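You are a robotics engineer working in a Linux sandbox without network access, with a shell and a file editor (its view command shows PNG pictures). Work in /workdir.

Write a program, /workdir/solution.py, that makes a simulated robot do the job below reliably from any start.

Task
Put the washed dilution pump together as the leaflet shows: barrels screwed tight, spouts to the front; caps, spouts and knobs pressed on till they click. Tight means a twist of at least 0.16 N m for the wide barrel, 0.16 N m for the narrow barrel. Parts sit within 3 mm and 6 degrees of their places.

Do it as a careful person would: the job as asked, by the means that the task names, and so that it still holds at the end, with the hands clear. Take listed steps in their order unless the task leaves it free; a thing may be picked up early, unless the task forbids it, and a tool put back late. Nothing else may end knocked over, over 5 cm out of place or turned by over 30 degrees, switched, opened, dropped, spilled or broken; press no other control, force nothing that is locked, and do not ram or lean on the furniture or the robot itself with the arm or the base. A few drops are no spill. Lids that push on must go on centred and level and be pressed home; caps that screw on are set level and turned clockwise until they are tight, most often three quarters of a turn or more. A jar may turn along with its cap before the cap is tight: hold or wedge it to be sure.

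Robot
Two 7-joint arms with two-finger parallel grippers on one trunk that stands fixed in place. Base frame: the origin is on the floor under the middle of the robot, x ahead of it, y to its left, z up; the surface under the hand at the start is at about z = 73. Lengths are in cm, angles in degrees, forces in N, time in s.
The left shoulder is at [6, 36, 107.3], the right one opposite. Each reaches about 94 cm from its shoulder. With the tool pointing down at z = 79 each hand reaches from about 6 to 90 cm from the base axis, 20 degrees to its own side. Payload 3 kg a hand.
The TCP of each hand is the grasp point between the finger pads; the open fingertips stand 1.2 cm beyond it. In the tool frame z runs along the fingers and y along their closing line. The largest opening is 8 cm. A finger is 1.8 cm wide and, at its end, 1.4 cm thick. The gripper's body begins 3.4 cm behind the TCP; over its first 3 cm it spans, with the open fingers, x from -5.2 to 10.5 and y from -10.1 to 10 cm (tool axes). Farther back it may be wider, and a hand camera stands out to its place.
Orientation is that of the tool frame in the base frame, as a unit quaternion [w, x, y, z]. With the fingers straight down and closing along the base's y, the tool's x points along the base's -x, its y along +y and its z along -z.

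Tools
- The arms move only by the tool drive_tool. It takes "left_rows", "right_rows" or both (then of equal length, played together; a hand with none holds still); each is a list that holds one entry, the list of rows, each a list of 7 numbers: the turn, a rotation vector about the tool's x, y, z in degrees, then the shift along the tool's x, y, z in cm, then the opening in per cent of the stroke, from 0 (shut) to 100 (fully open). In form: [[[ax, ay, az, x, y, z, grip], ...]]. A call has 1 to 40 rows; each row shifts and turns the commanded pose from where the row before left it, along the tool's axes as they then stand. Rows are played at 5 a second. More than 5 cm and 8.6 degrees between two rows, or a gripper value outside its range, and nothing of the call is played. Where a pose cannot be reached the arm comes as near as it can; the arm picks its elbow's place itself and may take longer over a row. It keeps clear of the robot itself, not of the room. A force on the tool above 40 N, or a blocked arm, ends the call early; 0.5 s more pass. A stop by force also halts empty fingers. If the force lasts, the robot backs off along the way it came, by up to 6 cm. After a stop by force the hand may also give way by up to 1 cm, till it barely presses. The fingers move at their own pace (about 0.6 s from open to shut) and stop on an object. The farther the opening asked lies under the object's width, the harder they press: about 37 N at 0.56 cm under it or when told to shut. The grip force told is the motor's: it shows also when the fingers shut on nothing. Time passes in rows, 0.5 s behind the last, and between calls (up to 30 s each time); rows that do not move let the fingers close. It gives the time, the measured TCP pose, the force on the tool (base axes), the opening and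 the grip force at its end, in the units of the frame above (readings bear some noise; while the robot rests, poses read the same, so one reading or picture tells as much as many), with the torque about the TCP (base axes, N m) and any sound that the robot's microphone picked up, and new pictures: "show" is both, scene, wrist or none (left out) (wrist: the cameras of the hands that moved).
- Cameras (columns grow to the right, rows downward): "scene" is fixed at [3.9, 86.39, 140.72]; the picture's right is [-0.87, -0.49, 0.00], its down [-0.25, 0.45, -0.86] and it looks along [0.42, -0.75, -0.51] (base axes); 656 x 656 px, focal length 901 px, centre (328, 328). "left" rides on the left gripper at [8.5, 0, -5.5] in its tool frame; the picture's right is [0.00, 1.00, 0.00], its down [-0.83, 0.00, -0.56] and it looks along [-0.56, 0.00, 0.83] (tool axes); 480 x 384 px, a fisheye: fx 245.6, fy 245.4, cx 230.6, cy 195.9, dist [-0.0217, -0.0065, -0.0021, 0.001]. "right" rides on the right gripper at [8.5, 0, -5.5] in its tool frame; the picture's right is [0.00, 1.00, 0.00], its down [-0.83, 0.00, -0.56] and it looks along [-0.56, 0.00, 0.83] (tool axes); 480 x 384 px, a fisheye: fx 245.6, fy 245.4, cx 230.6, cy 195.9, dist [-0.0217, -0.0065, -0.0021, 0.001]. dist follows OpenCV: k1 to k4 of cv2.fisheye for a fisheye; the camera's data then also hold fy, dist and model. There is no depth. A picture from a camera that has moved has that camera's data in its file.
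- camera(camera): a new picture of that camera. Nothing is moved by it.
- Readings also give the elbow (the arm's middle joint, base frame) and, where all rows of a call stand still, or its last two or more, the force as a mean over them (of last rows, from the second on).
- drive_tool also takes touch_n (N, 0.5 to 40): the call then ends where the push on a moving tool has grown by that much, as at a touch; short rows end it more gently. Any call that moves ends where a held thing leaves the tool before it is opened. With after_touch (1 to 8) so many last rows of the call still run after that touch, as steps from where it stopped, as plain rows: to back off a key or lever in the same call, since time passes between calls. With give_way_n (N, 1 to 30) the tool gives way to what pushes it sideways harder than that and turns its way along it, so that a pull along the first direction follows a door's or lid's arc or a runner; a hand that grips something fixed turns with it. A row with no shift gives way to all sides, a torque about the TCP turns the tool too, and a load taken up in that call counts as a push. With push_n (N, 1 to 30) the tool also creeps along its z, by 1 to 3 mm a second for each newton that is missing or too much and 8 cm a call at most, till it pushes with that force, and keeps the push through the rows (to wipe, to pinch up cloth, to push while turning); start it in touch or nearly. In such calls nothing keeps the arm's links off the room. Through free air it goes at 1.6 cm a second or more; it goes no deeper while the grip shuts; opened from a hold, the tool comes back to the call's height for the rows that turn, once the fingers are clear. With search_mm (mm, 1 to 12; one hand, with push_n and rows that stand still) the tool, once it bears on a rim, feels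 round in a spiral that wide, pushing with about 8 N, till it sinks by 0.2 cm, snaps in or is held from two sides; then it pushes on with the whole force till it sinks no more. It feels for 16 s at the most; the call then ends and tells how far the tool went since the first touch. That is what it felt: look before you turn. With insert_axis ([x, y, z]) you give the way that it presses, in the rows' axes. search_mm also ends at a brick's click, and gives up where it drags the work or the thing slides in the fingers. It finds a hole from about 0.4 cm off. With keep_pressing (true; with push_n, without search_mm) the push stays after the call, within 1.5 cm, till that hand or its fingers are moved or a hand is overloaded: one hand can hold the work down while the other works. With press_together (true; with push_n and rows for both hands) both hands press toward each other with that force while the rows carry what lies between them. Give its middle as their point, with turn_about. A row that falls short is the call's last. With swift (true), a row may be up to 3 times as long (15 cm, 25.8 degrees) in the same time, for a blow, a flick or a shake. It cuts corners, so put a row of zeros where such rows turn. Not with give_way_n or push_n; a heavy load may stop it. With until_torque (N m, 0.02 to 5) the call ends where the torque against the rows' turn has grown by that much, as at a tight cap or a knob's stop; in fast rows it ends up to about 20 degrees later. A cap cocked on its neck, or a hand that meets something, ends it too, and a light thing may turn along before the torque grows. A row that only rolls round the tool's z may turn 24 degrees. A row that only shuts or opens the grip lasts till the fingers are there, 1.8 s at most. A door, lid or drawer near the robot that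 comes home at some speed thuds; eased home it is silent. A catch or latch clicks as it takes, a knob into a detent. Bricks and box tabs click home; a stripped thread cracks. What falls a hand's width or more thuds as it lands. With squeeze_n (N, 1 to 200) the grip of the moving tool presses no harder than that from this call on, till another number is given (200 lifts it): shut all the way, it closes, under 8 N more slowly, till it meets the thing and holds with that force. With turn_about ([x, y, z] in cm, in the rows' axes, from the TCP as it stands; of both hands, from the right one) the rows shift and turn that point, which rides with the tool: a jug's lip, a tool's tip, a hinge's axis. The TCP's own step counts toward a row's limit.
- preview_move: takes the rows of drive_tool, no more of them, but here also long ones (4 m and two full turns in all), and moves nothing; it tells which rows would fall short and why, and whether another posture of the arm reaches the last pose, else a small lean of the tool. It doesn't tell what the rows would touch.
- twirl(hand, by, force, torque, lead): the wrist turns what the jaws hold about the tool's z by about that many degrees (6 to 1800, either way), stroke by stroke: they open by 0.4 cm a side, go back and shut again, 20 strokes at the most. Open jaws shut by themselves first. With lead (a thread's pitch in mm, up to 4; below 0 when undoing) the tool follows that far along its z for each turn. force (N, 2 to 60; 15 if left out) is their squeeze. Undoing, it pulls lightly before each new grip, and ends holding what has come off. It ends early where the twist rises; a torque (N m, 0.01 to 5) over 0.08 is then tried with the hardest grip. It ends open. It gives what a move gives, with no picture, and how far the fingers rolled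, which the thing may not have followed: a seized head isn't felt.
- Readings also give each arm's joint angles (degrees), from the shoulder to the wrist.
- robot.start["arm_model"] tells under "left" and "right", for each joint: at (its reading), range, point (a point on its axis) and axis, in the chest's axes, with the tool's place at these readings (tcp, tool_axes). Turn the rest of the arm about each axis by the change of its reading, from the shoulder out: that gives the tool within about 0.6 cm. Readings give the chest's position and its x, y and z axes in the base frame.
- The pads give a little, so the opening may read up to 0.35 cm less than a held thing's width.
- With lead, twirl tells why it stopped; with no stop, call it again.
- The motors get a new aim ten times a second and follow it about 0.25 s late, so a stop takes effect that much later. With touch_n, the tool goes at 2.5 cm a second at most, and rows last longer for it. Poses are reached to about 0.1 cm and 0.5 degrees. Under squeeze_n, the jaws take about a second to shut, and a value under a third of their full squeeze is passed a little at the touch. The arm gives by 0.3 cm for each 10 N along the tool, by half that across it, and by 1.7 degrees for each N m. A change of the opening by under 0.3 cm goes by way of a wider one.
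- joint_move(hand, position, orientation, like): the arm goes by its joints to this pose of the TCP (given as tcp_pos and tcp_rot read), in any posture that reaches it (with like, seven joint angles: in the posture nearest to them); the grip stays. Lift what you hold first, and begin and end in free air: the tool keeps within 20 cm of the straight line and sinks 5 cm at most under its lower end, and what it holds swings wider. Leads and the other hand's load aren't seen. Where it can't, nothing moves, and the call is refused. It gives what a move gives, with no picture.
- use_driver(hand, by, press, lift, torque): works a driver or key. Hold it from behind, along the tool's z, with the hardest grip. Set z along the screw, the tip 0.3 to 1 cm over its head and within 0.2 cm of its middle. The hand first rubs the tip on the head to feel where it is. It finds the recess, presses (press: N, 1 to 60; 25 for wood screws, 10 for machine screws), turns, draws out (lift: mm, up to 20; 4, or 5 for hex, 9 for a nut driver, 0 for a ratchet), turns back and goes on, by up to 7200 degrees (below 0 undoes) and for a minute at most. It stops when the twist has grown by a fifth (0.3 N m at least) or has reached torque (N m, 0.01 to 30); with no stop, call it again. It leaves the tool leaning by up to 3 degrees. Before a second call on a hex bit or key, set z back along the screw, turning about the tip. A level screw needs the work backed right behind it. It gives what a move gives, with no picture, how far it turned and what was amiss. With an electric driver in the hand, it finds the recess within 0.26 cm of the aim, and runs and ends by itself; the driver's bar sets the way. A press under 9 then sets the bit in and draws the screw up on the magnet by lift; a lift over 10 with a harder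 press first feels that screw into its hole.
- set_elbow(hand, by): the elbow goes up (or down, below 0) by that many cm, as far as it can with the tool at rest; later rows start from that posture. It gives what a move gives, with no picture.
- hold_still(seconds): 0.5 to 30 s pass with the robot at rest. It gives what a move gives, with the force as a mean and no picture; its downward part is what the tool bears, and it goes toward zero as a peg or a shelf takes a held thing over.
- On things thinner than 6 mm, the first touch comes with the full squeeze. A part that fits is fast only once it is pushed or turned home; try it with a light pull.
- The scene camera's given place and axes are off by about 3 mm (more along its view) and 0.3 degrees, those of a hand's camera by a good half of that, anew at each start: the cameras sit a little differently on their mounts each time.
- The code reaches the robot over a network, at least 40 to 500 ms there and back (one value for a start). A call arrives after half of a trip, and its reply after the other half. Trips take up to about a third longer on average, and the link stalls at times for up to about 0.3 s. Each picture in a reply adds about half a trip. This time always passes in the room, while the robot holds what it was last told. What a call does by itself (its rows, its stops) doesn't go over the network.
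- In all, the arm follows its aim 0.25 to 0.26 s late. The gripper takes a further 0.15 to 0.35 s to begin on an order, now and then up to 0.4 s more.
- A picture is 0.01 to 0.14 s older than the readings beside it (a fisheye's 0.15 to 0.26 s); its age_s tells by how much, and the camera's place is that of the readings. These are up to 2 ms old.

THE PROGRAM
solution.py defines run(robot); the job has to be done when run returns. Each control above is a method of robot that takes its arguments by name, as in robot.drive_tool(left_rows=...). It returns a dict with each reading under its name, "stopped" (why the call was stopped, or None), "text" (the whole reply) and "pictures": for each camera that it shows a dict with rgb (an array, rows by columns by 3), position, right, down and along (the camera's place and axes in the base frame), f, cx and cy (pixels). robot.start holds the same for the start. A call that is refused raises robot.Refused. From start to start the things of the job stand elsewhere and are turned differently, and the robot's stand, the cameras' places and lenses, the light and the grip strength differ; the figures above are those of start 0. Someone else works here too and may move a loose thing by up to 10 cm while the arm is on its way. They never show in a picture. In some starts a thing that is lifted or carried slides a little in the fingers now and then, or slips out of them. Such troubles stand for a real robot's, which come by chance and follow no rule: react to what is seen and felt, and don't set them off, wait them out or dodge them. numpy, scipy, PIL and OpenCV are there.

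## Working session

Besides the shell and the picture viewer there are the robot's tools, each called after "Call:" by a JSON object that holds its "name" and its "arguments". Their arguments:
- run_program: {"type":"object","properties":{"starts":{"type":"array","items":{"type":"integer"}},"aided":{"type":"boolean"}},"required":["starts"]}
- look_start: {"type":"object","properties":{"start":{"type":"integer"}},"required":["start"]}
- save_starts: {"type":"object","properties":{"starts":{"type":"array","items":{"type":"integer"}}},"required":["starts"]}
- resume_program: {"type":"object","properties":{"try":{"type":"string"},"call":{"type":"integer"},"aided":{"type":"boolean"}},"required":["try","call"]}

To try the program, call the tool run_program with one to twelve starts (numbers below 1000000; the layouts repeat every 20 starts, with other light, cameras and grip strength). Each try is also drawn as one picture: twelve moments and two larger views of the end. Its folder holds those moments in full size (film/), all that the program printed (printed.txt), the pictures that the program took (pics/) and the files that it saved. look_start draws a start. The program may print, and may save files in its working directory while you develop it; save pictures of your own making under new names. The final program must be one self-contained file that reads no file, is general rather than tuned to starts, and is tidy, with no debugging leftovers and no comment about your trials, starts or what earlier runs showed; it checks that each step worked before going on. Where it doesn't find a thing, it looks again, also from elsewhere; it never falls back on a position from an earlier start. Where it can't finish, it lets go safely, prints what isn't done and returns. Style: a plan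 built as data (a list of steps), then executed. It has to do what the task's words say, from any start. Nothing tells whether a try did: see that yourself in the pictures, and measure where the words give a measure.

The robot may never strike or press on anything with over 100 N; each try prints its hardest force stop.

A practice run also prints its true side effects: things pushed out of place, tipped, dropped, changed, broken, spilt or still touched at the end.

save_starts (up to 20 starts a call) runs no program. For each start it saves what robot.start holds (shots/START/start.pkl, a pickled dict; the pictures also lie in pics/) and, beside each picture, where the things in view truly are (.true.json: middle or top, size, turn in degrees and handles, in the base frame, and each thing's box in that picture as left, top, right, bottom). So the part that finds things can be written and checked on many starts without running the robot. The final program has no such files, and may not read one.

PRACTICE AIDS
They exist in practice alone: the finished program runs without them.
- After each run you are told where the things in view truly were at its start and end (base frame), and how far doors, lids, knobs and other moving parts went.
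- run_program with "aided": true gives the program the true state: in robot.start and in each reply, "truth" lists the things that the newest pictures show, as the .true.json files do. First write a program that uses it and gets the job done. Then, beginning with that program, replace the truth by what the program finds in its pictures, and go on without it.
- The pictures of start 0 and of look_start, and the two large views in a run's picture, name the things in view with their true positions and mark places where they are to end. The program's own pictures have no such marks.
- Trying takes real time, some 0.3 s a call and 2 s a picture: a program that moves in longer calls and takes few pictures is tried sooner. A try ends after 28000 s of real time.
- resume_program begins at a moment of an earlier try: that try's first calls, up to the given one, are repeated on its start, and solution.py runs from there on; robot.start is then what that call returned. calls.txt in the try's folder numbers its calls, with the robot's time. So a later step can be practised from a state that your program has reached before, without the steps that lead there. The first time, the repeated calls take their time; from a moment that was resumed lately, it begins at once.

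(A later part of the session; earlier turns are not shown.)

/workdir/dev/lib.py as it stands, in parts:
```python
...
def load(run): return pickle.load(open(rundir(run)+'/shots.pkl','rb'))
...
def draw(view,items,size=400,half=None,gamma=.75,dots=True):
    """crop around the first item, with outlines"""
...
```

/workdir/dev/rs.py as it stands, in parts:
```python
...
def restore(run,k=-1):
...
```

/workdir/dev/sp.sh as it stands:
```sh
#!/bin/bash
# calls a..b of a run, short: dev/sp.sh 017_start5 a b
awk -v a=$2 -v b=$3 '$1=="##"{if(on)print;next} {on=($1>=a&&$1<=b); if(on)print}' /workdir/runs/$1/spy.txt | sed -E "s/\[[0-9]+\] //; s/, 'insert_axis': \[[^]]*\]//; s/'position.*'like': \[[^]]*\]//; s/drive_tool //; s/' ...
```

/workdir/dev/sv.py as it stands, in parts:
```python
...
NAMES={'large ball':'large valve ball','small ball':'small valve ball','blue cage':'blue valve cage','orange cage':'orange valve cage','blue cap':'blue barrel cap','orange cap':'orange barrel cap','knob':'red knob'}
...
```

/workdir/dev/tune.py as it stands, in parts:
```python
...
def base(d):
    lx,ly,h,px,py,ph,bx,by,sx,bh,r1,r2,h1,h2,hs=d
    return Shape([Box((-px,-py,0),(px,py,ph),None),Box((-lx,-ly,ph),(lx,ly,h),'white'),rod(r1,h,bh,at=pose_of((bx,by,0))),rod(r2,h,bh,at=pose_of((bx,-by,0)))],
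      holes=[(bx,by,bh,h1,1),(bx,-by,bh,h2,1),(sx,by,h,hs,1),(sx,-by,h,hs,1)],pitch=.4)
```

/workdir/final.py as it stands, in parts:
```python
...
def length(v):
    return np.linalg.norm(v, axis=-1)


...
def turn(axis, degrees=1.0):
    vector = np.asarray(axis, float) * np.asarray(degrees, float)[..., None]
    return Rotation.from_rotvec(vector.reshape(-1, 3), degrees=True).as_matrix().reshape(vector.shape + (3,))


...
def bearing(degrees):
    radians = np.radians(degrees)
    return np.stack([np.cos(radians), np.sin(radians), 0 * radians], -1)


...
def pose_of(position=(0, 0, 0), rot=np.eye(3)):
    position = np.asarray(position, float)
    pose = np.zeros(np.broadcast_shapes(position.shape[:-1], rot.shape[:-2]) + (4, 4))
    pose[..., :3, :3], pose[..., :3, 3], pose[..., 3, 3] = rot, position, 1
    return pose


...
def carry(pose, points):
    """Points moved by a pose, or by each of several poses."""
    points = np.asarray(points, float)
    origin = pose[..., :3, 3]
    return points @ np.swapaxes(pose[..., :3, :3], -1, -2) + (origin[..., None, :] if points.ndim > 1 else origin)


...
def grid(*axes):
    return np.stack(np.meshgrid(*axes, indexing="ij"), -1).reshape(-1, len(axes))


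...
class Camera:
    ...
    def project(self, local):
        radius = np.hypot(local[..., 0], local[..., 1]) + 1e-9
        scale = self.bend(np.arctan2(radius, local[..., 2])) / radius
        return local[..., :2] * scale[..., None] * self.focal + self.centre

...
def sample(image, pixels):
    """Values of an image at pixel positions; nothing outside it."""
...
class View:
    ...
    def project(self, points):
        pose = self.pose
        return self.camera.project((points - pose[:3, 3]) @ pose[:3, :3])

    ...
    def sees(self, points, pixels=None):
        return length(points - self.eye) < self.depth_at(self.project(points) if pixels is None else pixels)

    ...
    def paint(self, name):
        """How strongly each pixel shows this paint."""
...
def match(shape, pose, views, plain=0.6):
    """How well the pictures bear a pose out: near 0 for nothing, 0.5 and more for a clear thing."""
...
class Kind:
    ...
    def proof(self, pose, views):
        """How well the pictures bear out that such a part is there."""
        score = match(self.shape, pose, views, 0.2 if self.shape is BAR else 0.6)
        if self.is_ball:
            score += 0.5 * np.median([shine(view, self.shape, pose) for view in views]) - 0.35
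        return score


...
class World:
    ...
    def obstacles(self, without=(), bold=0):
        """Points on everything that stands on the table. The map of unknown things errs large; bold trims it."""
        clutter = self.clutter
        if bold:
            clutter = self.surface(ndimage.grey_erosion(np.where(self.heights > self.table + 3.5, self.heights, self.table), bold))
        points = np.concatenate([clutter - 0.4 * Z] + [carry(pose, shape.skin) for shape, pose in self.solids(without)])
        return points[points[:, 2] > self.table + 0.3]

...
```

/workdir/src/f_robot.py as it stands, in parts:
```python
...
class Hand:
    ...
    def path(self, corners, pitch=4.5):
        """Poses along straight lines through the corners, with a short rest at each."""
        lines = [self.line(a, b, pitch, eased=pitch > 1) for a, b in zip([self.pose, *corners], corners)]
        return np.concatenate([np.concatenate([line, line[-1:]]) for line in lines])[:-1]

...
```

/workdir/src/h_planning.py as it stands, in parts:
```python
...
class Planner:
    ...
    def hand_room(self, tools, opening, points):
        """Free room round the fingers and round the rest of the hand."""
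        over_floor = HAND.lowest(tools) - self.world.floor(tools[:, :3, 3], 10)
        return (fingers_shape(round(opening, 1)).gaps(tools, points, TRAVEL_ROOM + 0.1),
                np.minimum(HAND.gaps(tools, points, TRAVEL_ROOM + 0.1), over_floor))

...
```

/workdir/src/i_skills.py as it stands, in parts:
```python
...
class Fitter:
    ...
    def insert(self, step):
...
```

```bash
cd /workdir; cat src/d_*
```

```text
# ----------------------------------------------------------------------------- finding things

class Sheet:
    """A level raster over part of the table, onto which pictures are laid as if seen from above."""

    def __init__(self, low, high, pitch=0.25):
        self.low, self.pitch = np.asarray(low, float)[:2], pitch
        self.cells = np.ceil(np.asarray(high, float)[:2] - self.low).astype(int)

    def place(self, index):
        return self.low + (np.asarray(index) + 0.5) * self.pitch

    @property
    def places(self):
        return self.place(grid(*[np.arange(round(n / self.pitch)) for n in self.cells]))

    def lay(self, view, image, z, slant=1.7):
        """The image as it falls on the level z, and how much each cell of it is worth."""
        points = grid(*[a + 0.5 + np.arange(n) for a, n in zip(self.low, self.cells)], [z])
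        pixels = view.project(points)
        worth = view.sees(points, pixels) * ramp(length(points - view.eye) / (view.eye[2] - z), slant, 1.2)
        fine = [cv2.resize(a.reshape(*self.cells, -1).astype(np.float32), None, fx=1 / self.pitch, fy=1 / self.pitch)
                for a in (pixels, worth)]
        return cv2.remap(image, fine[0], None, cv2.INTER_LINEAR, borderMode=cv2.BORDER_REPLICATE), fine[1]

    def blend(self, views, image_of, z, response=lambda laid: laid):
        total, weight = 0.0, 0.0
        for view in views:
            laid, worth = self.lay(view, image_of(view), z)
            total, weight = total + response(laid) * worth, weight + worth
        return total, weight

    def peaks(self, score, apart, count):
        size = 2 * round(apart / self.pitch) + 1
        index = np.argwhere((score == cv2.dilate(score, np.ones((size, size), np.uint8))) & (score > 0))
        index = index[np.argsort(-score[tuple(index.T)])[:count]]
        return [(float(score[tuple(i)]), self.place(i)) for i in index]

    def rectangles(self, views, paint, size, z, count):
        """The likeliest poses of a rectangle of paint that lies on the level z."""
        total, weight = self.blend(views, lambda view: view.paint(paint), z, lambda laid: np.array(gradients(blur(laid, 1.3))))
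        slope = total[::-1] / (weight + 0.3)
        slope /= np.sqrt(np.sum(slope ** 2, 0) + 0.03 ** 2)
        half = np.array([*size, 0]) / 2
        sides = [(side * half * out + t * along, -side * out) for out, along in ((X, Y), (Y, X)) for side in (1, -1)
                 for t in steps_between(-half @ along, half @ along, length(half) / 12)]
        found = []
        for rot in turn(Z, np.arange(0, 180, 3)):
            score = self.correlate(slope, *np.moveaxis(np.array(sides) @ rot.T, 1, 0))
            found += [(s, pose_of((*at, z), rot)) for s, at in self.peaks(score, 5, count)]
        return distinct(found, 5)[:count]

    def correlate(self, layers, offsets, weights):
        """For each cell, the weighted mean of the layers at these offsets from it."""
        pad = int(length(offsets).max() / self.pitch) + 2
        padded, score = np.pad(layers, ((0, 0), (pad, pad), (pad, pad))), np.zeros(layers.shape[1:], np.float32)
        for (i, j), parts in zip(pad + np.rint(offsets[:, :2] / self.pitch).astype(int), weights):
            for part, window in zip(parts, padded[:, i:i + score.shape[0], j:j + score.shape[1]]):
                cv2.scaleAdd(window, part, score, score)
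        return score / len(offsets)

    def blobs(self, views, paint, radius, z, count):
        """The likeliest places of a round patch of paint, or of a glint, on the level z."""
        def patch(laid):
            sigma = radius / self.pitch
            return np.tanh(2.5 * (blur(laid, 0.55 * sigma) - blur(laid, 1.4 * sigma)))

        def glint(laid):
            soft = blur(laid, 1.0)
            xx, yy, xy = (cv2.Sobel(soft, -1, *order) / 4 for order in ((2, 0), (0, 2), (1, 1)))
            round_top = -(xx + yy) / 2 - np.hypot((xx - yy) / 2, xy)
            return cv2.dilate(np.tanh(25 * round_top.clip(0)), np.ones((3, 3), np.uint8))

        total, weight = self.blend(views, lambda view: view.paint("white" if paint == "glint" else paint), z,
                                   glint if paint == "glint" else patch)
        return self.peaks(blur(total / (weight + 0.7), 0.8), max(radius, 0.75), count)


def distinct(found, apart):
    """Scored poses, best first, without those that lie close to a better one."""
    kept = []
    for score, pose in sorted(found, key=lambda item: -item[0]):
        if all(length(pose[:3, 3] - other[:3, 3]) > apart for _, other in kept):
            kept.append((score, pose))
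    return kept


def best_views(views, point, count=5):
    return sorted((view for view in views if view.sees(point)), key=lambda view: length(view.eye - point))[:count]


def scan(shape, poses, shifts, views):
    """Slides each pose over the shifts and gives its best place, with how well the edges agree there."""
    found = []
    for pose in poses:
        middle, total, count = carry(pose, shape.middle), np.zeros(len(shifts)), 0.0
        for view in views:
            points, pixels, normals, slope, paints = view.trace(shape, pose, coarse=2.0)
            seen = view.sees(points, pixels)
            if seen.sum() > 4:
                offsets = (view.project(middle + shifts) - view.project(middle)).astype(np.float32)
                sigma = 1.0 if length(slope).mean() < 11 else 1.8
                weight = np.where(paints[seen] == "", 0.6, 1.0) / len(points)
                total += view.agreement(pixels[seen].astype(np.float32) + offsets[:, None], normals[seen], paints[seen], sigma) @ weight
                count += weight.sum()
        found.append((total.max() / max(count, 0.3), shifted(pose, shifts[total.argmax()])))
    return sorted(found, key=lambda item: -item[0])


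def shine(view, shape, pose):
    """From 0 to 1: does a ball there show a glint on a plain body?"""
    middle = carry(pose, shape.middle)
    disc = grid(*[np.linspace(-0.8, 0.8, 17)] * 2, [0])
    disc = disc[length(disc) < 0.81] @ swing(Z, unit(view.eye - middle)).T * shape.height / 2
    light = sample(view.paint("white"), view.project(middle + disc))
    return ramp(light.max() - np.percentile(light, 60), 0.1, 0.4)


def likeness(shape, pose, views):
    """How closely the silhouette of a small thing of one paint runs along that paint's border, and covers it."""
    middle, both, either, snug = carry(pose, shape.middle), 0, 0, [0.0]
    disc = grid(*[np.linspace(-1, 1, 41)] * 2, [0])
    disc = disc[length(disc) < 1] * (shape.reach + 0.3)
    for view in views:
        points, pixels, normals, _, paints = view.trace(shape, pose)
        border = view.sees(points, pixels) & (paints != "")
        if border.sum() > 4:
            offset, weight = view.nearest_edges(pixels[border], normals[border], paints[border], 3)
            snug += list(weight * np.exp(-0.5 * (offset / 0.8) ** 2))
            points = middle + disc @ swing(Z, unit(view.eye - middle)).T
            covered = np.isfinite(shape.meet(carry(inverse(pose), view.eye), unit(points - view.eye) @ pose[:3, :3]))
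            painted = sample(view.paint(shape.paint), view.project(points)) > 0.6
            both, either = both + np.sum(covered & painted), either + np.sum(covered | painted)
    return np.mean(snug) + 2 * both / max(either, 1)


def bright_sheet(poses, views):
    """For each pose of the leaflet, from -1 to 1: is it brighter just inside its outline than just outside?"""
    rim = np.array([(0, y, 0) for y in range(-20, 21, 4)] + [(0, y, z) for y in (-21, 21) for z in range(1, 29, 4)], float)
    inward = np.where(rim[:, 2:] == 0, Z, -np.sign(rim[:, 1:2]) * Y)
    total = count = 1e-6
    for view in views:
        points = [carry(poses @ LEAFLET.pieces[0].at, rim + side * inward) for side in (1.2, -1.2)]
        pixels = [view.project(p) for p in points]
        inner, outer = (sample(blur(view.paint("white"), 1.5), p) for p in pixels)
        seen = view.sees(points[0], pixels[0]) & view.sees(points[1], pixels[1])
        total, count = total + np.sum(seen * np.tanh(2 * (inner - outer)), 1), count + seen.sum(1)
    return total / np.maximum(count, 60)


def proven(kind, found, views, count):
    """The best of some scored guesses, fitted and scored anew."""
    poses = []
    for _, pose in sorted(found, key=lambda item: -item[0])[:count]:
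        near = best_views(views, carry(pose, kind.shape.middle))
        if near:
            pose = fit(kind.shape, pose, near, (0.3, 0.3, 0.3, 5, 5, 10), windows=(3, 2, 1.5))
            poses.append((kind.proof(pose, near), pose))
    return poses


def hunt(kind, sheet, views, floor, lies, allowed, floor_at, clues=40):
    """Scored poses of a kind of part that rests, in one of the given ways, on about this floor within the sheet."""
    paint, radius, _ = kind.mark
    lifts = np.array([0, 0.4, 0.8, 1.3])
    across = np.linspace(-1, 1, 2 * int(4 * radius + 2) + 1) * (radius + 0.5)
    found = []
    for lie in lies:
        attitudes = kind.attitudes(lie)
        level = carry(kind.resting(attitudes[0], (floor + 0.4) * Z), kind.mark[2] * Z)[2]
        spots = [[spot for spot in (np.array([*place, z]) for _, place in sheet.blobs(views, paint, radius, z, 150)) if allowed(spot)]
                 for z in ((level, level + 1.4) if kind.shape is BAR else (level,))]
        if kind.shape is BAR:
            pairs = [(j, a, b) for holes in spots for j, b in enumerate(holes) for a in holes[:j] if abs(length(a - b) - 9) < 0.5]
            guesses = [[pose_of((a + b) / 2 - 1.2 * Z, turn(Z, heading(a - b)))] for _, a, b in sorted(pairs, key=lambda pair: pair[0])]
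        else:
            guesses = [[kind.resting(rot, np.array([*spot[:2], floor_at(spot)])) for rot in attitudes]
                       for spot in spots[0][:max(4, clues // len(attitudes))]]
        for poses in guesses[:4 * clues]:
            near = best_views(views, carry(poses[0], kind.shape.middle), 4)
            found += scan(kind.shape, poses, grid(across, across, lifts), near)[:1]
    return proven(kind, found, views, 14 if kind.is_ball else 6)


class Sighting:
    """Tries many poses of one shape at once against those edges of some views that known things don't account for."""
    ROUNDS = (2.5, 400, 16), (2.5, 200, 16), (1.7, 120, 24), (1.7, 60, 24), (1.0, 30, 40), (1.0, 15, 40)   # blur, poses, tries

    def __init__(self, kind, views, known, screens):
        self.kind, self.views, self.fields = kind, views, {}
        for view in views:
            explained = silhouette(view, screens)
            for shape, pose in known:
                points, pixels, *_ = view.trace(shape, pose, 0.25)
                for pixel in np.rint(pixels[view.sees(points, pixels)]).astype(int).tolist():
                    cv2.circle(explained, pixel, 2, 1.0, -1)
            edges = np.float32(view.thin_edges(kind.shape.paint or "white") * (1 - 0.7 * explained)[..., None])
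            for sigma in {sigma for sigma, _, _ in self.ROUNDS}:
                pairs = 2.5 * sigma * blur(edges, sigma).reshape(*edges.shape[:2], 2, 2)
                self.fields[view, sigma] = (pairs / np.maximum(length(pairs), 1)[..., None]).reshape(edges.shape)

    def score(self, poses, sigma=1.0):
        """From -1 to 1: how well the edges bear out each pose. Edges of each direction count about alike."""
        shape = self.kind.shape
        directions, sizes, points, across, painted = shape.sketches
        total = count = np.zeros(len(poses))
        for view in self.views:
            local = inverse(view.pose) @ poses
            nearest = directions.query(unit(inverse(local)[:, :3, 3] - shape.middle))[1]
            rots, origins = np.float32(np.swapaxes(local[:, :3, :3], 1, 2)), np.float32(local[:, None, :3, 3])
            spots, out = points[nearest] @ rots + origins, across[nearest] @ rots
            far, pixels = length(spots), view.camera.project(spots)
            nx, ny = (out[..., k] - out[..., 2] * spots[..., k] / (far + spots[..., 2]) for k in (0, 1))
            cosine, sine = nx * nx - ny * ny, 2 * nx * ny
            a, b, c, d = np.moveaxis(sample(self.fields[view, sigma], pixels), -1, 0)
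            agree = np.where(painted[nearest] & (shape is not SPOUT), c * nx + d * ny, a * cosine + b * sine)
            weight = 1 / np.maximum(1 + 1.5 * sum(part * part.mean(1, keepdims=True) for part in (cosine, sine)), 0.45)
            weight *= (far < view.depth_at(pixels)) / weight.sum(1, keepdims=True)
            total = total + sizes[nearest] * np.sum(agree * weight, 1)
            count = count + np.maximum(sizes[nearest] * np.maximum(weight.sum(1), 0.7), 0.7)
        return total / count

    def climb(self, poses, cost):
        """Lets many rough poses climb onto the edges, dropping the poorer ones on the way. Gives the best first."""
        def worth(poses):
            return np.concatenate([self.score(some, sigma) - cost(some) for some in np.array_split(poses, len(poses) // 2000 + 1)])

        if not len(poses):
            return poses
        shape, random = self.kind.shape, np.random.default_rng(0)
        tags = shape.middle + shape.reach * np.array([0 * Z, Z] + [X] * (self.kind.spins != ROUND))
        for sigma, count, tries in self.ROUNDS:
            poses = poses[np.argsort(-worth(poses))[:8 * count]]
            unlike = np.unique(np.rint(carry(poses, tags).reshape(len(poses), -1) / 0.6), axis=0, return_index=True)[1]
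            poses = poses[np.sort(unlike)[:count]]
            size = 0.12 * sigma * random.random((len(poses), tries, 1)) * (np.arange(tries) > 0)[:, None]
            pivots = shape.skin[random.integers(len(shape.skin), size=size.shape[:2])]
            rots = turn(size * random.normal(size=pivots.shape) * 60 / max(shape.half.max(), 1))
            trials = poses[:, None] @ pose_of(pivots + size * random.normal(size=pivots.shape), rots) @ pose_of(-pivots)
            scores = worth(trials.reshape(-1, 4, 4)).reshape(len(poses), tries)
            poses = trials[np.arange(len(poses)), scores.argmax(1)]
        return poses[np.argsort(-scores.max(1))]


def open_ground(view, mats):
    """The pixels that show plain stretches of table or mat, and those of blue cloth: nothing stands before them."""
    light = view.rgb.mean(2)
    beyond_hand = cv2.resize(view.depth, light.shape[::-1], interpolation=cv2.INTER_NEAREST) > 100
    detail = length(view.rgb - blur(view.rgb, 2.0)) / (blur(light, 3.0) + 15)
    labels, _ = ndimage.label(ndimage.binary_opening((blur(detail, 1.0) < 0.07) & beyond_hand, np.ones((3, 3))))
    size, light_of, mat_of, blue_of = (np.bincount(labels.ravel(), image.ravel()) for image in (
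        np.ones_like(light), light, silhouette(view, mats), view.paint("blue")))
    dark = light_of < 2.0 * np.percentile(light[beyond_hand], 15) * size
    cloth = blue_of > np.maximum(0.8 * size, 900)
    ground = (size > 250) & (dark | (mat_of > 0.9 * size)) & ~cloth
    return [ndimage.binary_dilation(which[labels] & (labels > 0), iterations=2) for which in (ground, cloth)]


def silhouette(view, solids):
    """The pixels that known things cover."""
    mask = np.zeros(view.pixels.shape[:2], np.uint8)
    for shape, pose in solids:
        for piece in shape.pieces:
            points = carry(pose @ piece.at, piece.skin(1.0))
            if view.sees(points).any():
                cv2.fillConvexPoly(mask, cv2.convexHull(np.rint(view.project(points)).astype(np.int32)), 1)
    return cv2.dilate(mask, np.ones((7, 7), np.uint8)).astype(np.float32)


def carve(sheet, views, solids, mats, table):
    """How high unknown things stand over each cell: up to there, the views find no open ground behind it."""
    votes = {}
    for view in views:
        known = silhouette(view, solids)
        ground, cloth = open_ground(view, mats)
        votes[view] = [np.float32((1 - known) * (1 - 4 * free) - 0.3 * known) for free in (ground, ground | cloth)]
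    heights = evidence = best = np.float32(0)
    for z in np.concatenate([np.arange(0.5, 6, 0.5), np.arange(6, 30)]):
        for view in views:
            laid, worth = sheet.lay(view, votes[view][int(z > 2)], table + z, slant=4)
            evidence = evidence + laid * worth
        evidence = evidence - 0.7
        heights, best = np.where(evidence > best, z, heights), np.maximum(evidence, best)
    return table + heights
```

```bash
cd /workdir; cat > tb.py <<'E'
from dev.rs import *
ims=[]
for run in sys.argv[1:]:
    F,W,P,S,V,states,records=restore(run)
    for r in records:
        if r[0]=='seated' and r[1]<2:
            v=V(r[2])[0]; st=PLAN[r[1]]; pose=r[3]@st.home; t=[t for t in S[r[2][0][0]]['truth'] if t['name']==NAMES[st.kind.name]]
            im=draw(v,[(st.kind.shape,pose)],size=200,half=34,dots=False)
            cv2.putText(im,f"{run[9:]} {length(t[0]['centre']-carry(pose,st.kind.shape.middle)) if t else -1:.1f} p{st.kind.proof(pose,[v]):.2f} m{match(st.kind.shape,pose,[v]):.2f}",(2,12),0,.42,(0,0,255)); ims.append(im)
ims+=[0*ims[0]]*(-len(ims)%6)
cv2.imwrite('v/a.png',np.vstack([np.hstack(ims[k:k+6]) for k in range(0,len(ims),6)]))
E
export OMP_NUM_THREADS=1; python3 tb.py 023_start2{37,26,32,33,35,36,38} 022_start2{20,21,22,23,24}; python3 - <<'E'
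import sys; sys.path.insert(0,'/workdir/dev')
from rs import *
S=load('023_start237'); p=None
for k,r in enumerate(S):
    for t in r.get('truth') or []:
        if t['name']=='large valve ball' and t['centre']!=p: p=t['centre']; print(k,r['clock'],p)
E
dev/sp.sh 023_start237 26 37 200
```

```text
0 0.0 [57.4, 7.5, 73.9]
16 145.4 [65.5, -2.9, 83.5]
17 152.8 [63.4, -2.4, 83.9]
18 162.0 [63.2, -3.0, 80.1]
30 283.3 [8.6, -14.2, 5.5]
26 t109.2 {n: 3} l [58.39,9.5,84.25] F[-0.9,-0.3,-0.8] T[-0.03,-0.01,0.03] o8.0 g0.1 
27 t110.2 {n: 1,show: wrist} l [58.4,9.51,84.28] F[0.4,-0.8,0.9] T[0.05,-0.06,-0.02] o8.0 g0.1 
## recognise large ball 13 0.7s [(13,left),(14,left)] (at [57.34 7.55 73.94] err [-0.06 0.05 0.04] tilt 0/41,1.0)
## pairing 0.0s inf False
## pairing 0.0s inf False
## take left cost 8.0 tilt 0 yaw 105 pitch 0 w 1.8 [54.96 7.72 74.39]
28 t113.5 {n: 1} l [58.46,9.57,85.79] F[0.7,0.6,0.1] T[0.01,0.03,-0.02] o8.0 g0.0 
29 t119.2 joint_move {} l [54.92,7.74,88.7] F[0.2,-0.2,-0.2] T[0.0,0.03,0.0] o8.0 g0.0 
30 t121.0 {n: 5} l [54.94,7.7,81.67] F[0.3,0.5,0.0] T[0.01,-0.01,-0.01] o8.0 g0.0 
31 t123.4 {n: 8,touch_n: 4.0} l [54.9,7.69,78.75] F[-0.2,0.1,0.1] T[0.02,-0.02,-0.02] o8.0 g0.0 
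32 t124.6 {n: 2,show: wrist} l [54.91,7.69,78.75] F[-0.7,0.9,-0.7] T[-0.04,-0.02,0.01] o8.0 g0.0 
33 t128.3 {n: 13,touch_n: 4} l [55.07,7.65,74.27] F[-0.7,0.4,-0.4] T[0.0,-0.02,0.0] o8.0 g0.1 
34 t129.7 {n: 3,touch_n: 4.0} l [54.93,7.7,74.41] F[-0.7,0.2,0.1] T[-0.01,0.0,-0.01] o8.0 g0.0 
35 t131.9 {n: 1} l [54.92,7.75,74.43] F[0.8,1.1,0.2] T[0.02,0.03,-0.05] o1.66 g39.0 
36 t134.1 {n: 7} l [54.86,7.76,77.42] F[0.2,0.3,-0.6] T[0.02,0.0,0.04] o1.66 g39.3 
37 t135.6 {n: 2} l [54.88,7.94,82.02] F[1.4,0.2,0.2] T[-0.01,0.0,0.01] o1.66 g38.4 
```

View /workdir/v/a.png

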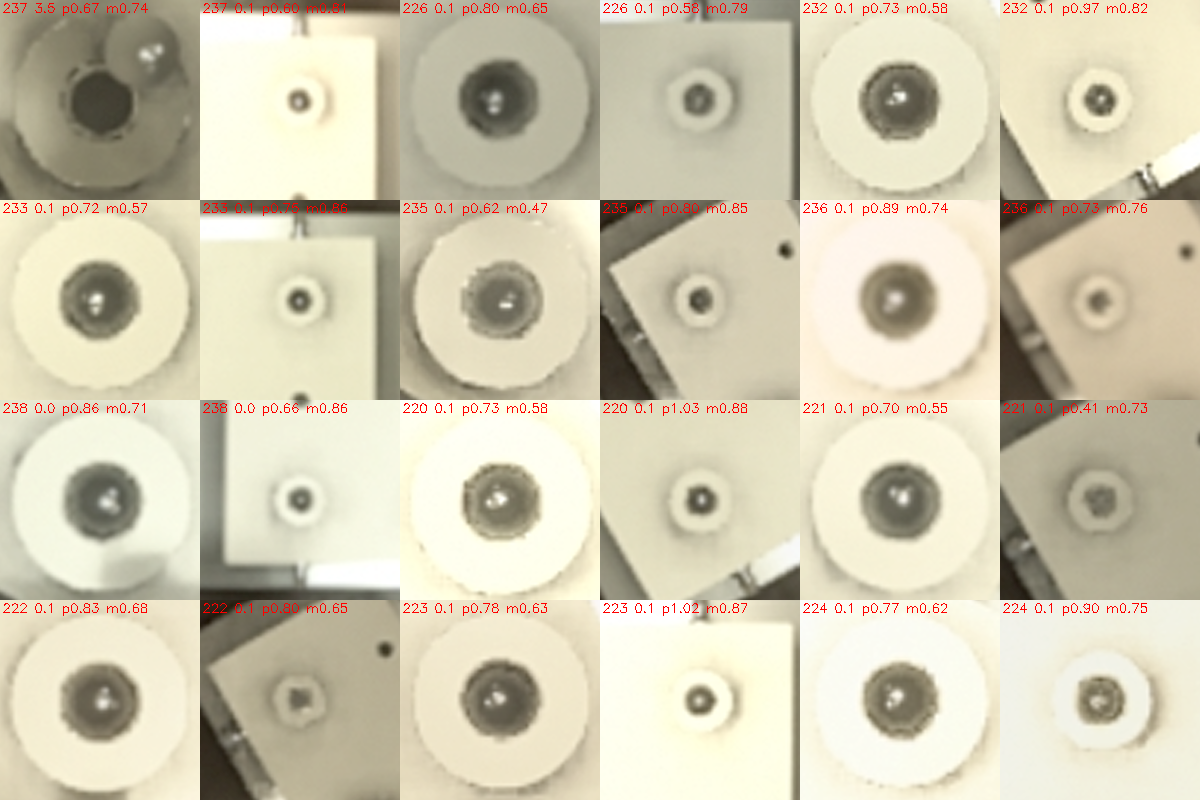

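```bash
cd /workdir; cat > tb2.py <<'E'
from dev.rs import *
def peak(view,shape,pose,q=85):
    middle=carry(pose,shape.middle); centre=view.project(middle); R=view.camera.focal[0]*shape.height/2/length(middle-view.eye)
    disc=grid(*[np.linspace(-.7,.7,15)]*2); disc=centre+R*disc[length(disc)<.71]
    ring=bearing(np.arange(0,360,22.5))[:,:2]*max(.42*R,2.2)
    L=view.paint('white'); return (sample(L,disc)-np.percentile(sample(L,disc[:,None]+ring),q,axis=1)).max(),R
if __name__=='__main__':
  rows={}
  for d in sorted(glob.glob('runs/01[789]_*')+glob.glob('runs/02[23]_*')):
    run=os.path.basename(d)
    try: F,W,P,S,V,states,records=restore(run)
    except Exception as e: continue
    for r in records:
        if r[0]=='recognise' and 'ball' in r[1] and r[5] is not None: kind=LARGE_BALL if 'large' in r[1] else SMALL_BALL; pose=r[5]; tag='free'
        elif r[0]=='seated' and r[1]<2: kind=PLAN[r[1]].kind; pose=r[3]@PLAN[r[1]].home; tag='hole'
        else: continue
        vs=V(r[2]); T=[t for i,_ in r[2] for t in S[i].get('truth') or [] if 'valve ball' in t['name']]
        if S[0].get('truth') is None: continue
        ok=any(length(t['centre']-carry(pose,kind.shape.middle))<.8 for t in T)
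        vs=[v for v in vs if v.sees(carry(pose,kind.shape.middle))]
        if not vs: continue
        pk=[peak(v,kind.shape,pose) for v in vs]
        rows.setdefault((tag,kind.name,ok),[]).append((np.mean([p[0] for p in pk]),f"{run[9:]}:m{match(kind.shape,pose,vs):.2f},"+'/'.join(f'{p[0]:.2f}' for p in pk)+f"R{pk[-1][1]:.0f}"))
  for k,v in sorted(rows.items()):
    v.sort(reverse=not k[2]); print(k,len(v),'median',round(np.median([a for a,_ in v]),2),' '.join(b for _,b in v[:12]))
E
export OMP_NUM_THREADS=1; time python3 tb2.py
```

```text
('free', 'large ball', False) 1 median 0.16 102:m0.36,0.15/0.18R9
('free', 'large ball', True) 40 median 0.57 236:m0.88,0.40/0.40R12 1:m0.64,0.41/0.44R12 235:m0.67,0.44/0.42R11 233:m0.76,0.50/0.41R12 220:m0.85,0.43/0.50R12 238:m0.79,0.47/0.51R12 119:m0.88,0.41/0.57R12 111:m0.73,0.53/0.50R12 230:m0.78,0.46/0.57R12 226:m0.80,0.53/0.51R12 5:m0.88,0.54/0.51R12 221:m0.66,0.53/0.52R12
('free', 'small ball', False) 20 median -0.03 231:m0.42,0.06/0.03R10 231:m0.44,-0.01/0.07R7 231:m0.33,0.00/-0.00R8 231:m0.57,0.05/-0.01/-0.04R7 231:m0.78,0.01/-0.03R7 231:m0.56,-0.02/-0.00R7 8:m0.78,-0.05/0.02R8 231:m0.48,-0.06/0.02R7 231:m0.54,-0.02/-0.02R8 8:m0.71,-0.02/-0.04R8 231:m0.68,-0.02/-0.04R8 231:m0.54,-0.01/-0.06R8
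('free', 'small ball', True) 43 median 0.49 1:m0.83,0.26/0.40R8 236:m0.81,0.31/0.38R8 102:m0.76,0.39/0.31R8 5:m0.67,0.43/0.29R8 8:m0.49,0.34/0.40R7 106:m0.69,0.38/0.36R8 233:m0.88,0.24/0.51R8 4:m0.44,0.27/0.47R8 235:m0.84,0.43/0.34R8 228:m0.74,0.46/0.37R8 9:m0.36,0.47/0.39R8 221:m0.67,0.36/0.51R8
('hole', 'large ball', False) 1 median -0.0 237:m0.74,-0.00R11
('hole', 'large ball', True) 31 median 0.73 236:m0.74,0.58R11 8:m0.61,0.62R11 9:m0.72,0.64R11 226:m0.65,0.67R11 230:m0.74,0.68R11 235:m0.47,0.68R11 7:m0.40,0.68R11 238:m0.71,0.69R11 224:m0.62,0.70R11 227:m0.31,0.71R11 9:m0.70,0.71R11 4:m0.80,0.72R11
('hole', 'small ball', True) 31 median 0.26 236:m0.76,-0.23R4 222:m0.65,-0.17R4 17:m0.79,-0.10R4 235:m0.85,-0.05R4 8:m0.81,0.04R4 221:m0.73,0.06R5 230:m0.85,0.08R4 238:m0.86,0.09R4 237:m0.81,0.13R4 227:m0.65,0.14R5 7:m0.81,0.15R5 226:m0.79,0.16R5
real	0m35.650s
user	0m25.848s
sys	0m9.489s
```

```bash
cd /workdir; cat > /tmp/v.py <<'E'
from dev.rs import *
for run in ['023_start236','022_start221','022_start222']:
    F,W,P,S,V,states,records=restore(run,2)
    target=carry(W.base@PLAN[1].home,2*Z); distance=19
    yaw, pitch, away = grid(np.arange(0, 360, 30), (34,), distance * np.array([1, 1.25, 1.6, 2])).T
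    rots = turn(Z, yaw) @ DOWN @ turn(Y, pitch)
    tools = pose_of(target - (rots @ (LENS + np.outer(away, GAZE))[..., None])[..., 0], rots)
    eyes, everything = carry(tools, LENS), W.obstacles()
    sight = target + np.linspace(0.12, 0.8, 16)[:, None, None] * (eyes - target)
    hidden = cKDTree(W.obstacles()).query(sight, distance_upper_bound=2)[0].min(0)
    f,b=P.hand_room(tools,STROKE,everything)
    print(run,hidden.reshape(-1,4)[0],'\n',f.reshape(-1,4).T[:2],'\n',b.reshape(-1,4).T[:2])
E
export OMP_NUM_THREADS=1; PYTHONPATH=. python3 /tmp/v.py; cat ts.py | head -30
```

```text
from dev.rs import *
cv2.setNumThreads(1)
tt={}
c0=World.candidates
def cand(self,k,*a,**kw):
    t=time.time(); r=c0(self,k,*a,**kw); tt[k.name]=tt.get(k.name,0)+time.time()-t; return r
World.candidates=cand
for s in map(int,sys.argv[1:]):
    S,vs=survey_views(s); W=World(PLAN); t=time.time(); tt.clear()
    W.survey(vs); save_world(W,f'v/w{s}.pkl'); bad=[]
    for p in W.parts:
        if p.pose is None: bad.append(p.kind.name+' LOST'); continue
        T=min(true_things(s,p.kind),key=lambda t:length(t['centre']-p.middle)); e=p.middle-T['centre']
        if length(e)>(.6 if p.kind.shape is not SPOUT else .9) or (abs(tilt_of(p.pose)-T['tilt'])>12 and not p.kind.is_ball): bad.append(f"{p.kind.name} {np.round(e,1)} tilt {tilt_of(p.pose):.0f}/{T['tilt']}")
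    print(s,f'{time.time()-t:.0f}s',{k:round(v) for k,v in tt.items() if v>5},len(W.mats),len(W.clutter),W.leaflet is not None and np.round(W.leaflet[:3,3]),bad,flush=True)
    topmap(W,(20,-60),(108,62),4,f'v/m{s}.png')Traceback (most recent call last):
  File "/tmp/v.py", line 1, in <module>
    from dev.rs import *
  File "/workdir/dev/rs.py", line 3, in <module>
    from sv import *
  File "/workdir/dev/sv.py", line 2, in <module>
    from lib import *
  File "/workdir/dev/lib.py", line 2, in <module>
    for _f in sorted(glob.glob('/workdir/src/[a-y]_*.py')): exec(compile(open(_f).read(),_f,'exec'))
                                                            ~~~~^^^^^^^^^^^^^^^^^^^^^^^^^^^^^^^^^^^^
  File "/workdir/src/a_geometry.py", line 6, in <module>
    import cv2
ModuleNotFoundError: No module named 'cv2'
```

```bash
cd /workdir; export OMP_NUM_THREADS=1; cp /tmp/v.py tv.py; python3 tv.py
```

```text
023_start236 [inf inf inf inf] 
 [[2.6 2.6 2.6 2.6 2.6 2.6 2.6 2.6 2.6 2.6 2.6 2.6]
 [2.6 2.6 2.6 2.6 2.6 2.6 2.6 2.6 2.6 2.6 2.6 2.6]] 
 [[2.6 2.6 2.6 2.6 2.6 2.6 2.6 2.6 2.6 2.6 2.6 2.6]
 [2.6 2.6 2.6 2.6 2.6 2.6 2.6 2.6 2.6 2.6 2.6 2.6]]
022_start221 [inf inf inf inf] 
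 [[2.6 2.6 2.6 2.6 2.6 2.6 2.6 2.6 2.6 2.6 2.6 2.6]
 [2.6 2.6 2.6 2.6 2.6 2.6 2.6 2.6 2.6 2.6 2.6 2.6]] 
 [[2.6 2.6 2.6 2.6 2.6 2.6 2.6 2.6 2.6 2.6 2.6 2.6]
 [2.6 2.6 2.6 2.6 2.6 2.6 2.6 2.6 2.6 2.6 2.6 2.6]]
022_start222 [inf inf inf inf] 
 [[2.6 2.6 2.6 2.6 2.6 2.6 2.6 2.6 2.6 2.6 2.6 2.6]
 [2.6 2.6 2.6 2.6 2.6 2.6 2.6 2.6 2.6 2.6 2.6 2.6]] 
 [[2.6 2.6 2.6 2.6 2.6 2.6 2.6 2.6 2.6 2.6 2.6 2.6]
 [2.6 2.6 2.6 2.6 2.6 2.6 2.6 2.6 2.6 2.6 2.6 2.6]]
```

```bash
cd /workdir; ls; wc -l src/*; cat dev/ed.py; cat tb2.py
```

```text
__pycache__
dev
end.py
final.py
mc.py
mont.py
mount0.pkl
o1.txt
o2.txt
pics
runs
shots
solution.py
src
start0
t.py
t2.py
t3.py
tb.py
tb2.py
td.py
te.py
tf.py
tg.py
th.py
tk.py
tk2.py
tn.py
tr.py
ts.py
tv.py
v
   121 src/a_geometry.py
   264 src/b_shapes.py
   224 src/c_vision.py
   286 src/d_finding.py
   211 src/e_parts.py
   197 src/f_robot.py
   316 src/g_world.py
   322 src/h_planning.py
   430 src/i_skills.py
    70 src/j_plan.py
  2441 total
def sub(f,a,b,n=1):
    s=open(f).read(); assert a in s,(f,a); open(f,'w').write(s.replace(a,b,n))
def between(f,a,b,new):
    s=open(f).read(); i=s.index(a); j=s.index(b,i) if b else len(s); open(f,'w').write(s[:i]+new+s[j:])
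a,b,c,d,e,f,g,h,i,j=['/workdir/src/'+n+'.py' for n in 'a_geometry b_shapes c_vision d_finding e_parts f_robot g_world h_planning i_skills j_plan'.split()]
from dev.rs import *
def peak(view,shape,pose,q=85):
    middle=carry(pose,shape.middle); centre=view.project(middle); R=view.camera.focal[0]*shape.height/2/length(middle-view.eye)
    disc=grid(*[np.linspace(-.7,.7,15)]*2); disc=centre+R*disc[length(disc)<.71]
    ring=bearing(np.arange(0,360,22.5))[:,:2]*max(.42*R,2.2)
    L=view.paint('white'); return (sample(L,disc)-np.percentile(sample(L,disc[:,None]+ring),q,axis=1)).max(),R
if __name__=='__main__':
  rows={}
  for d in sorted(glob.glob('runs/01[789]_*')+glob.glob('runs/02[23]_*')):
    run=os.path.basename(d)
    try: F,W,P,S,V,states,records=restore(run)
    except Exception as e: continue
    for r in records:
        if r[0]=='recognise' and 'ball' in r[1] and r[5] is not None: kind=LARGE_BALL if 'large' in r[1] else SMALL_BALL; pose=r[5]; tag='free'
        elif r[0]=='seated' and r[1]<2: kind=PLAN[r[1]].kind; pose=r[3]@PLAN[r[1]].home; tag='hole'
        else: continue
        vs=V(r[2]); T=[t for i,_ in r[2] for t in S[i].get('truth') or [] if 'valve ball' in t['name']]
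        if S[0].get('truth') is None: continue
        ok=any(length(t['centre']-carry(pose,kind.shape.middle))<.8 for t in T)
        vs=[v for v in vs if v.sees(carry(pose,kind.shape.middle))]
        if not vs: continue
        pk=[peak(v,kind.shape,pose) for v in vs]
        rows.setdefault((tag,kind.name,ok),[]).append((np.mean([p[0] for p in pk]),f"{run[9:]}:m{match(kind.shape,pose,vs):.2f},"+'/'.join(f'{p[0]:.2f}' for p in pk)+f"R{pk[-1][1]:.0f}"))
  for k,v in sorted(rows.items()):
    v.sort(reverse=not k[2]); print(k,len(v),'median',round(np.median([a for a,_ in v]),2),' '.join(b for _,b in v[:12]))
```

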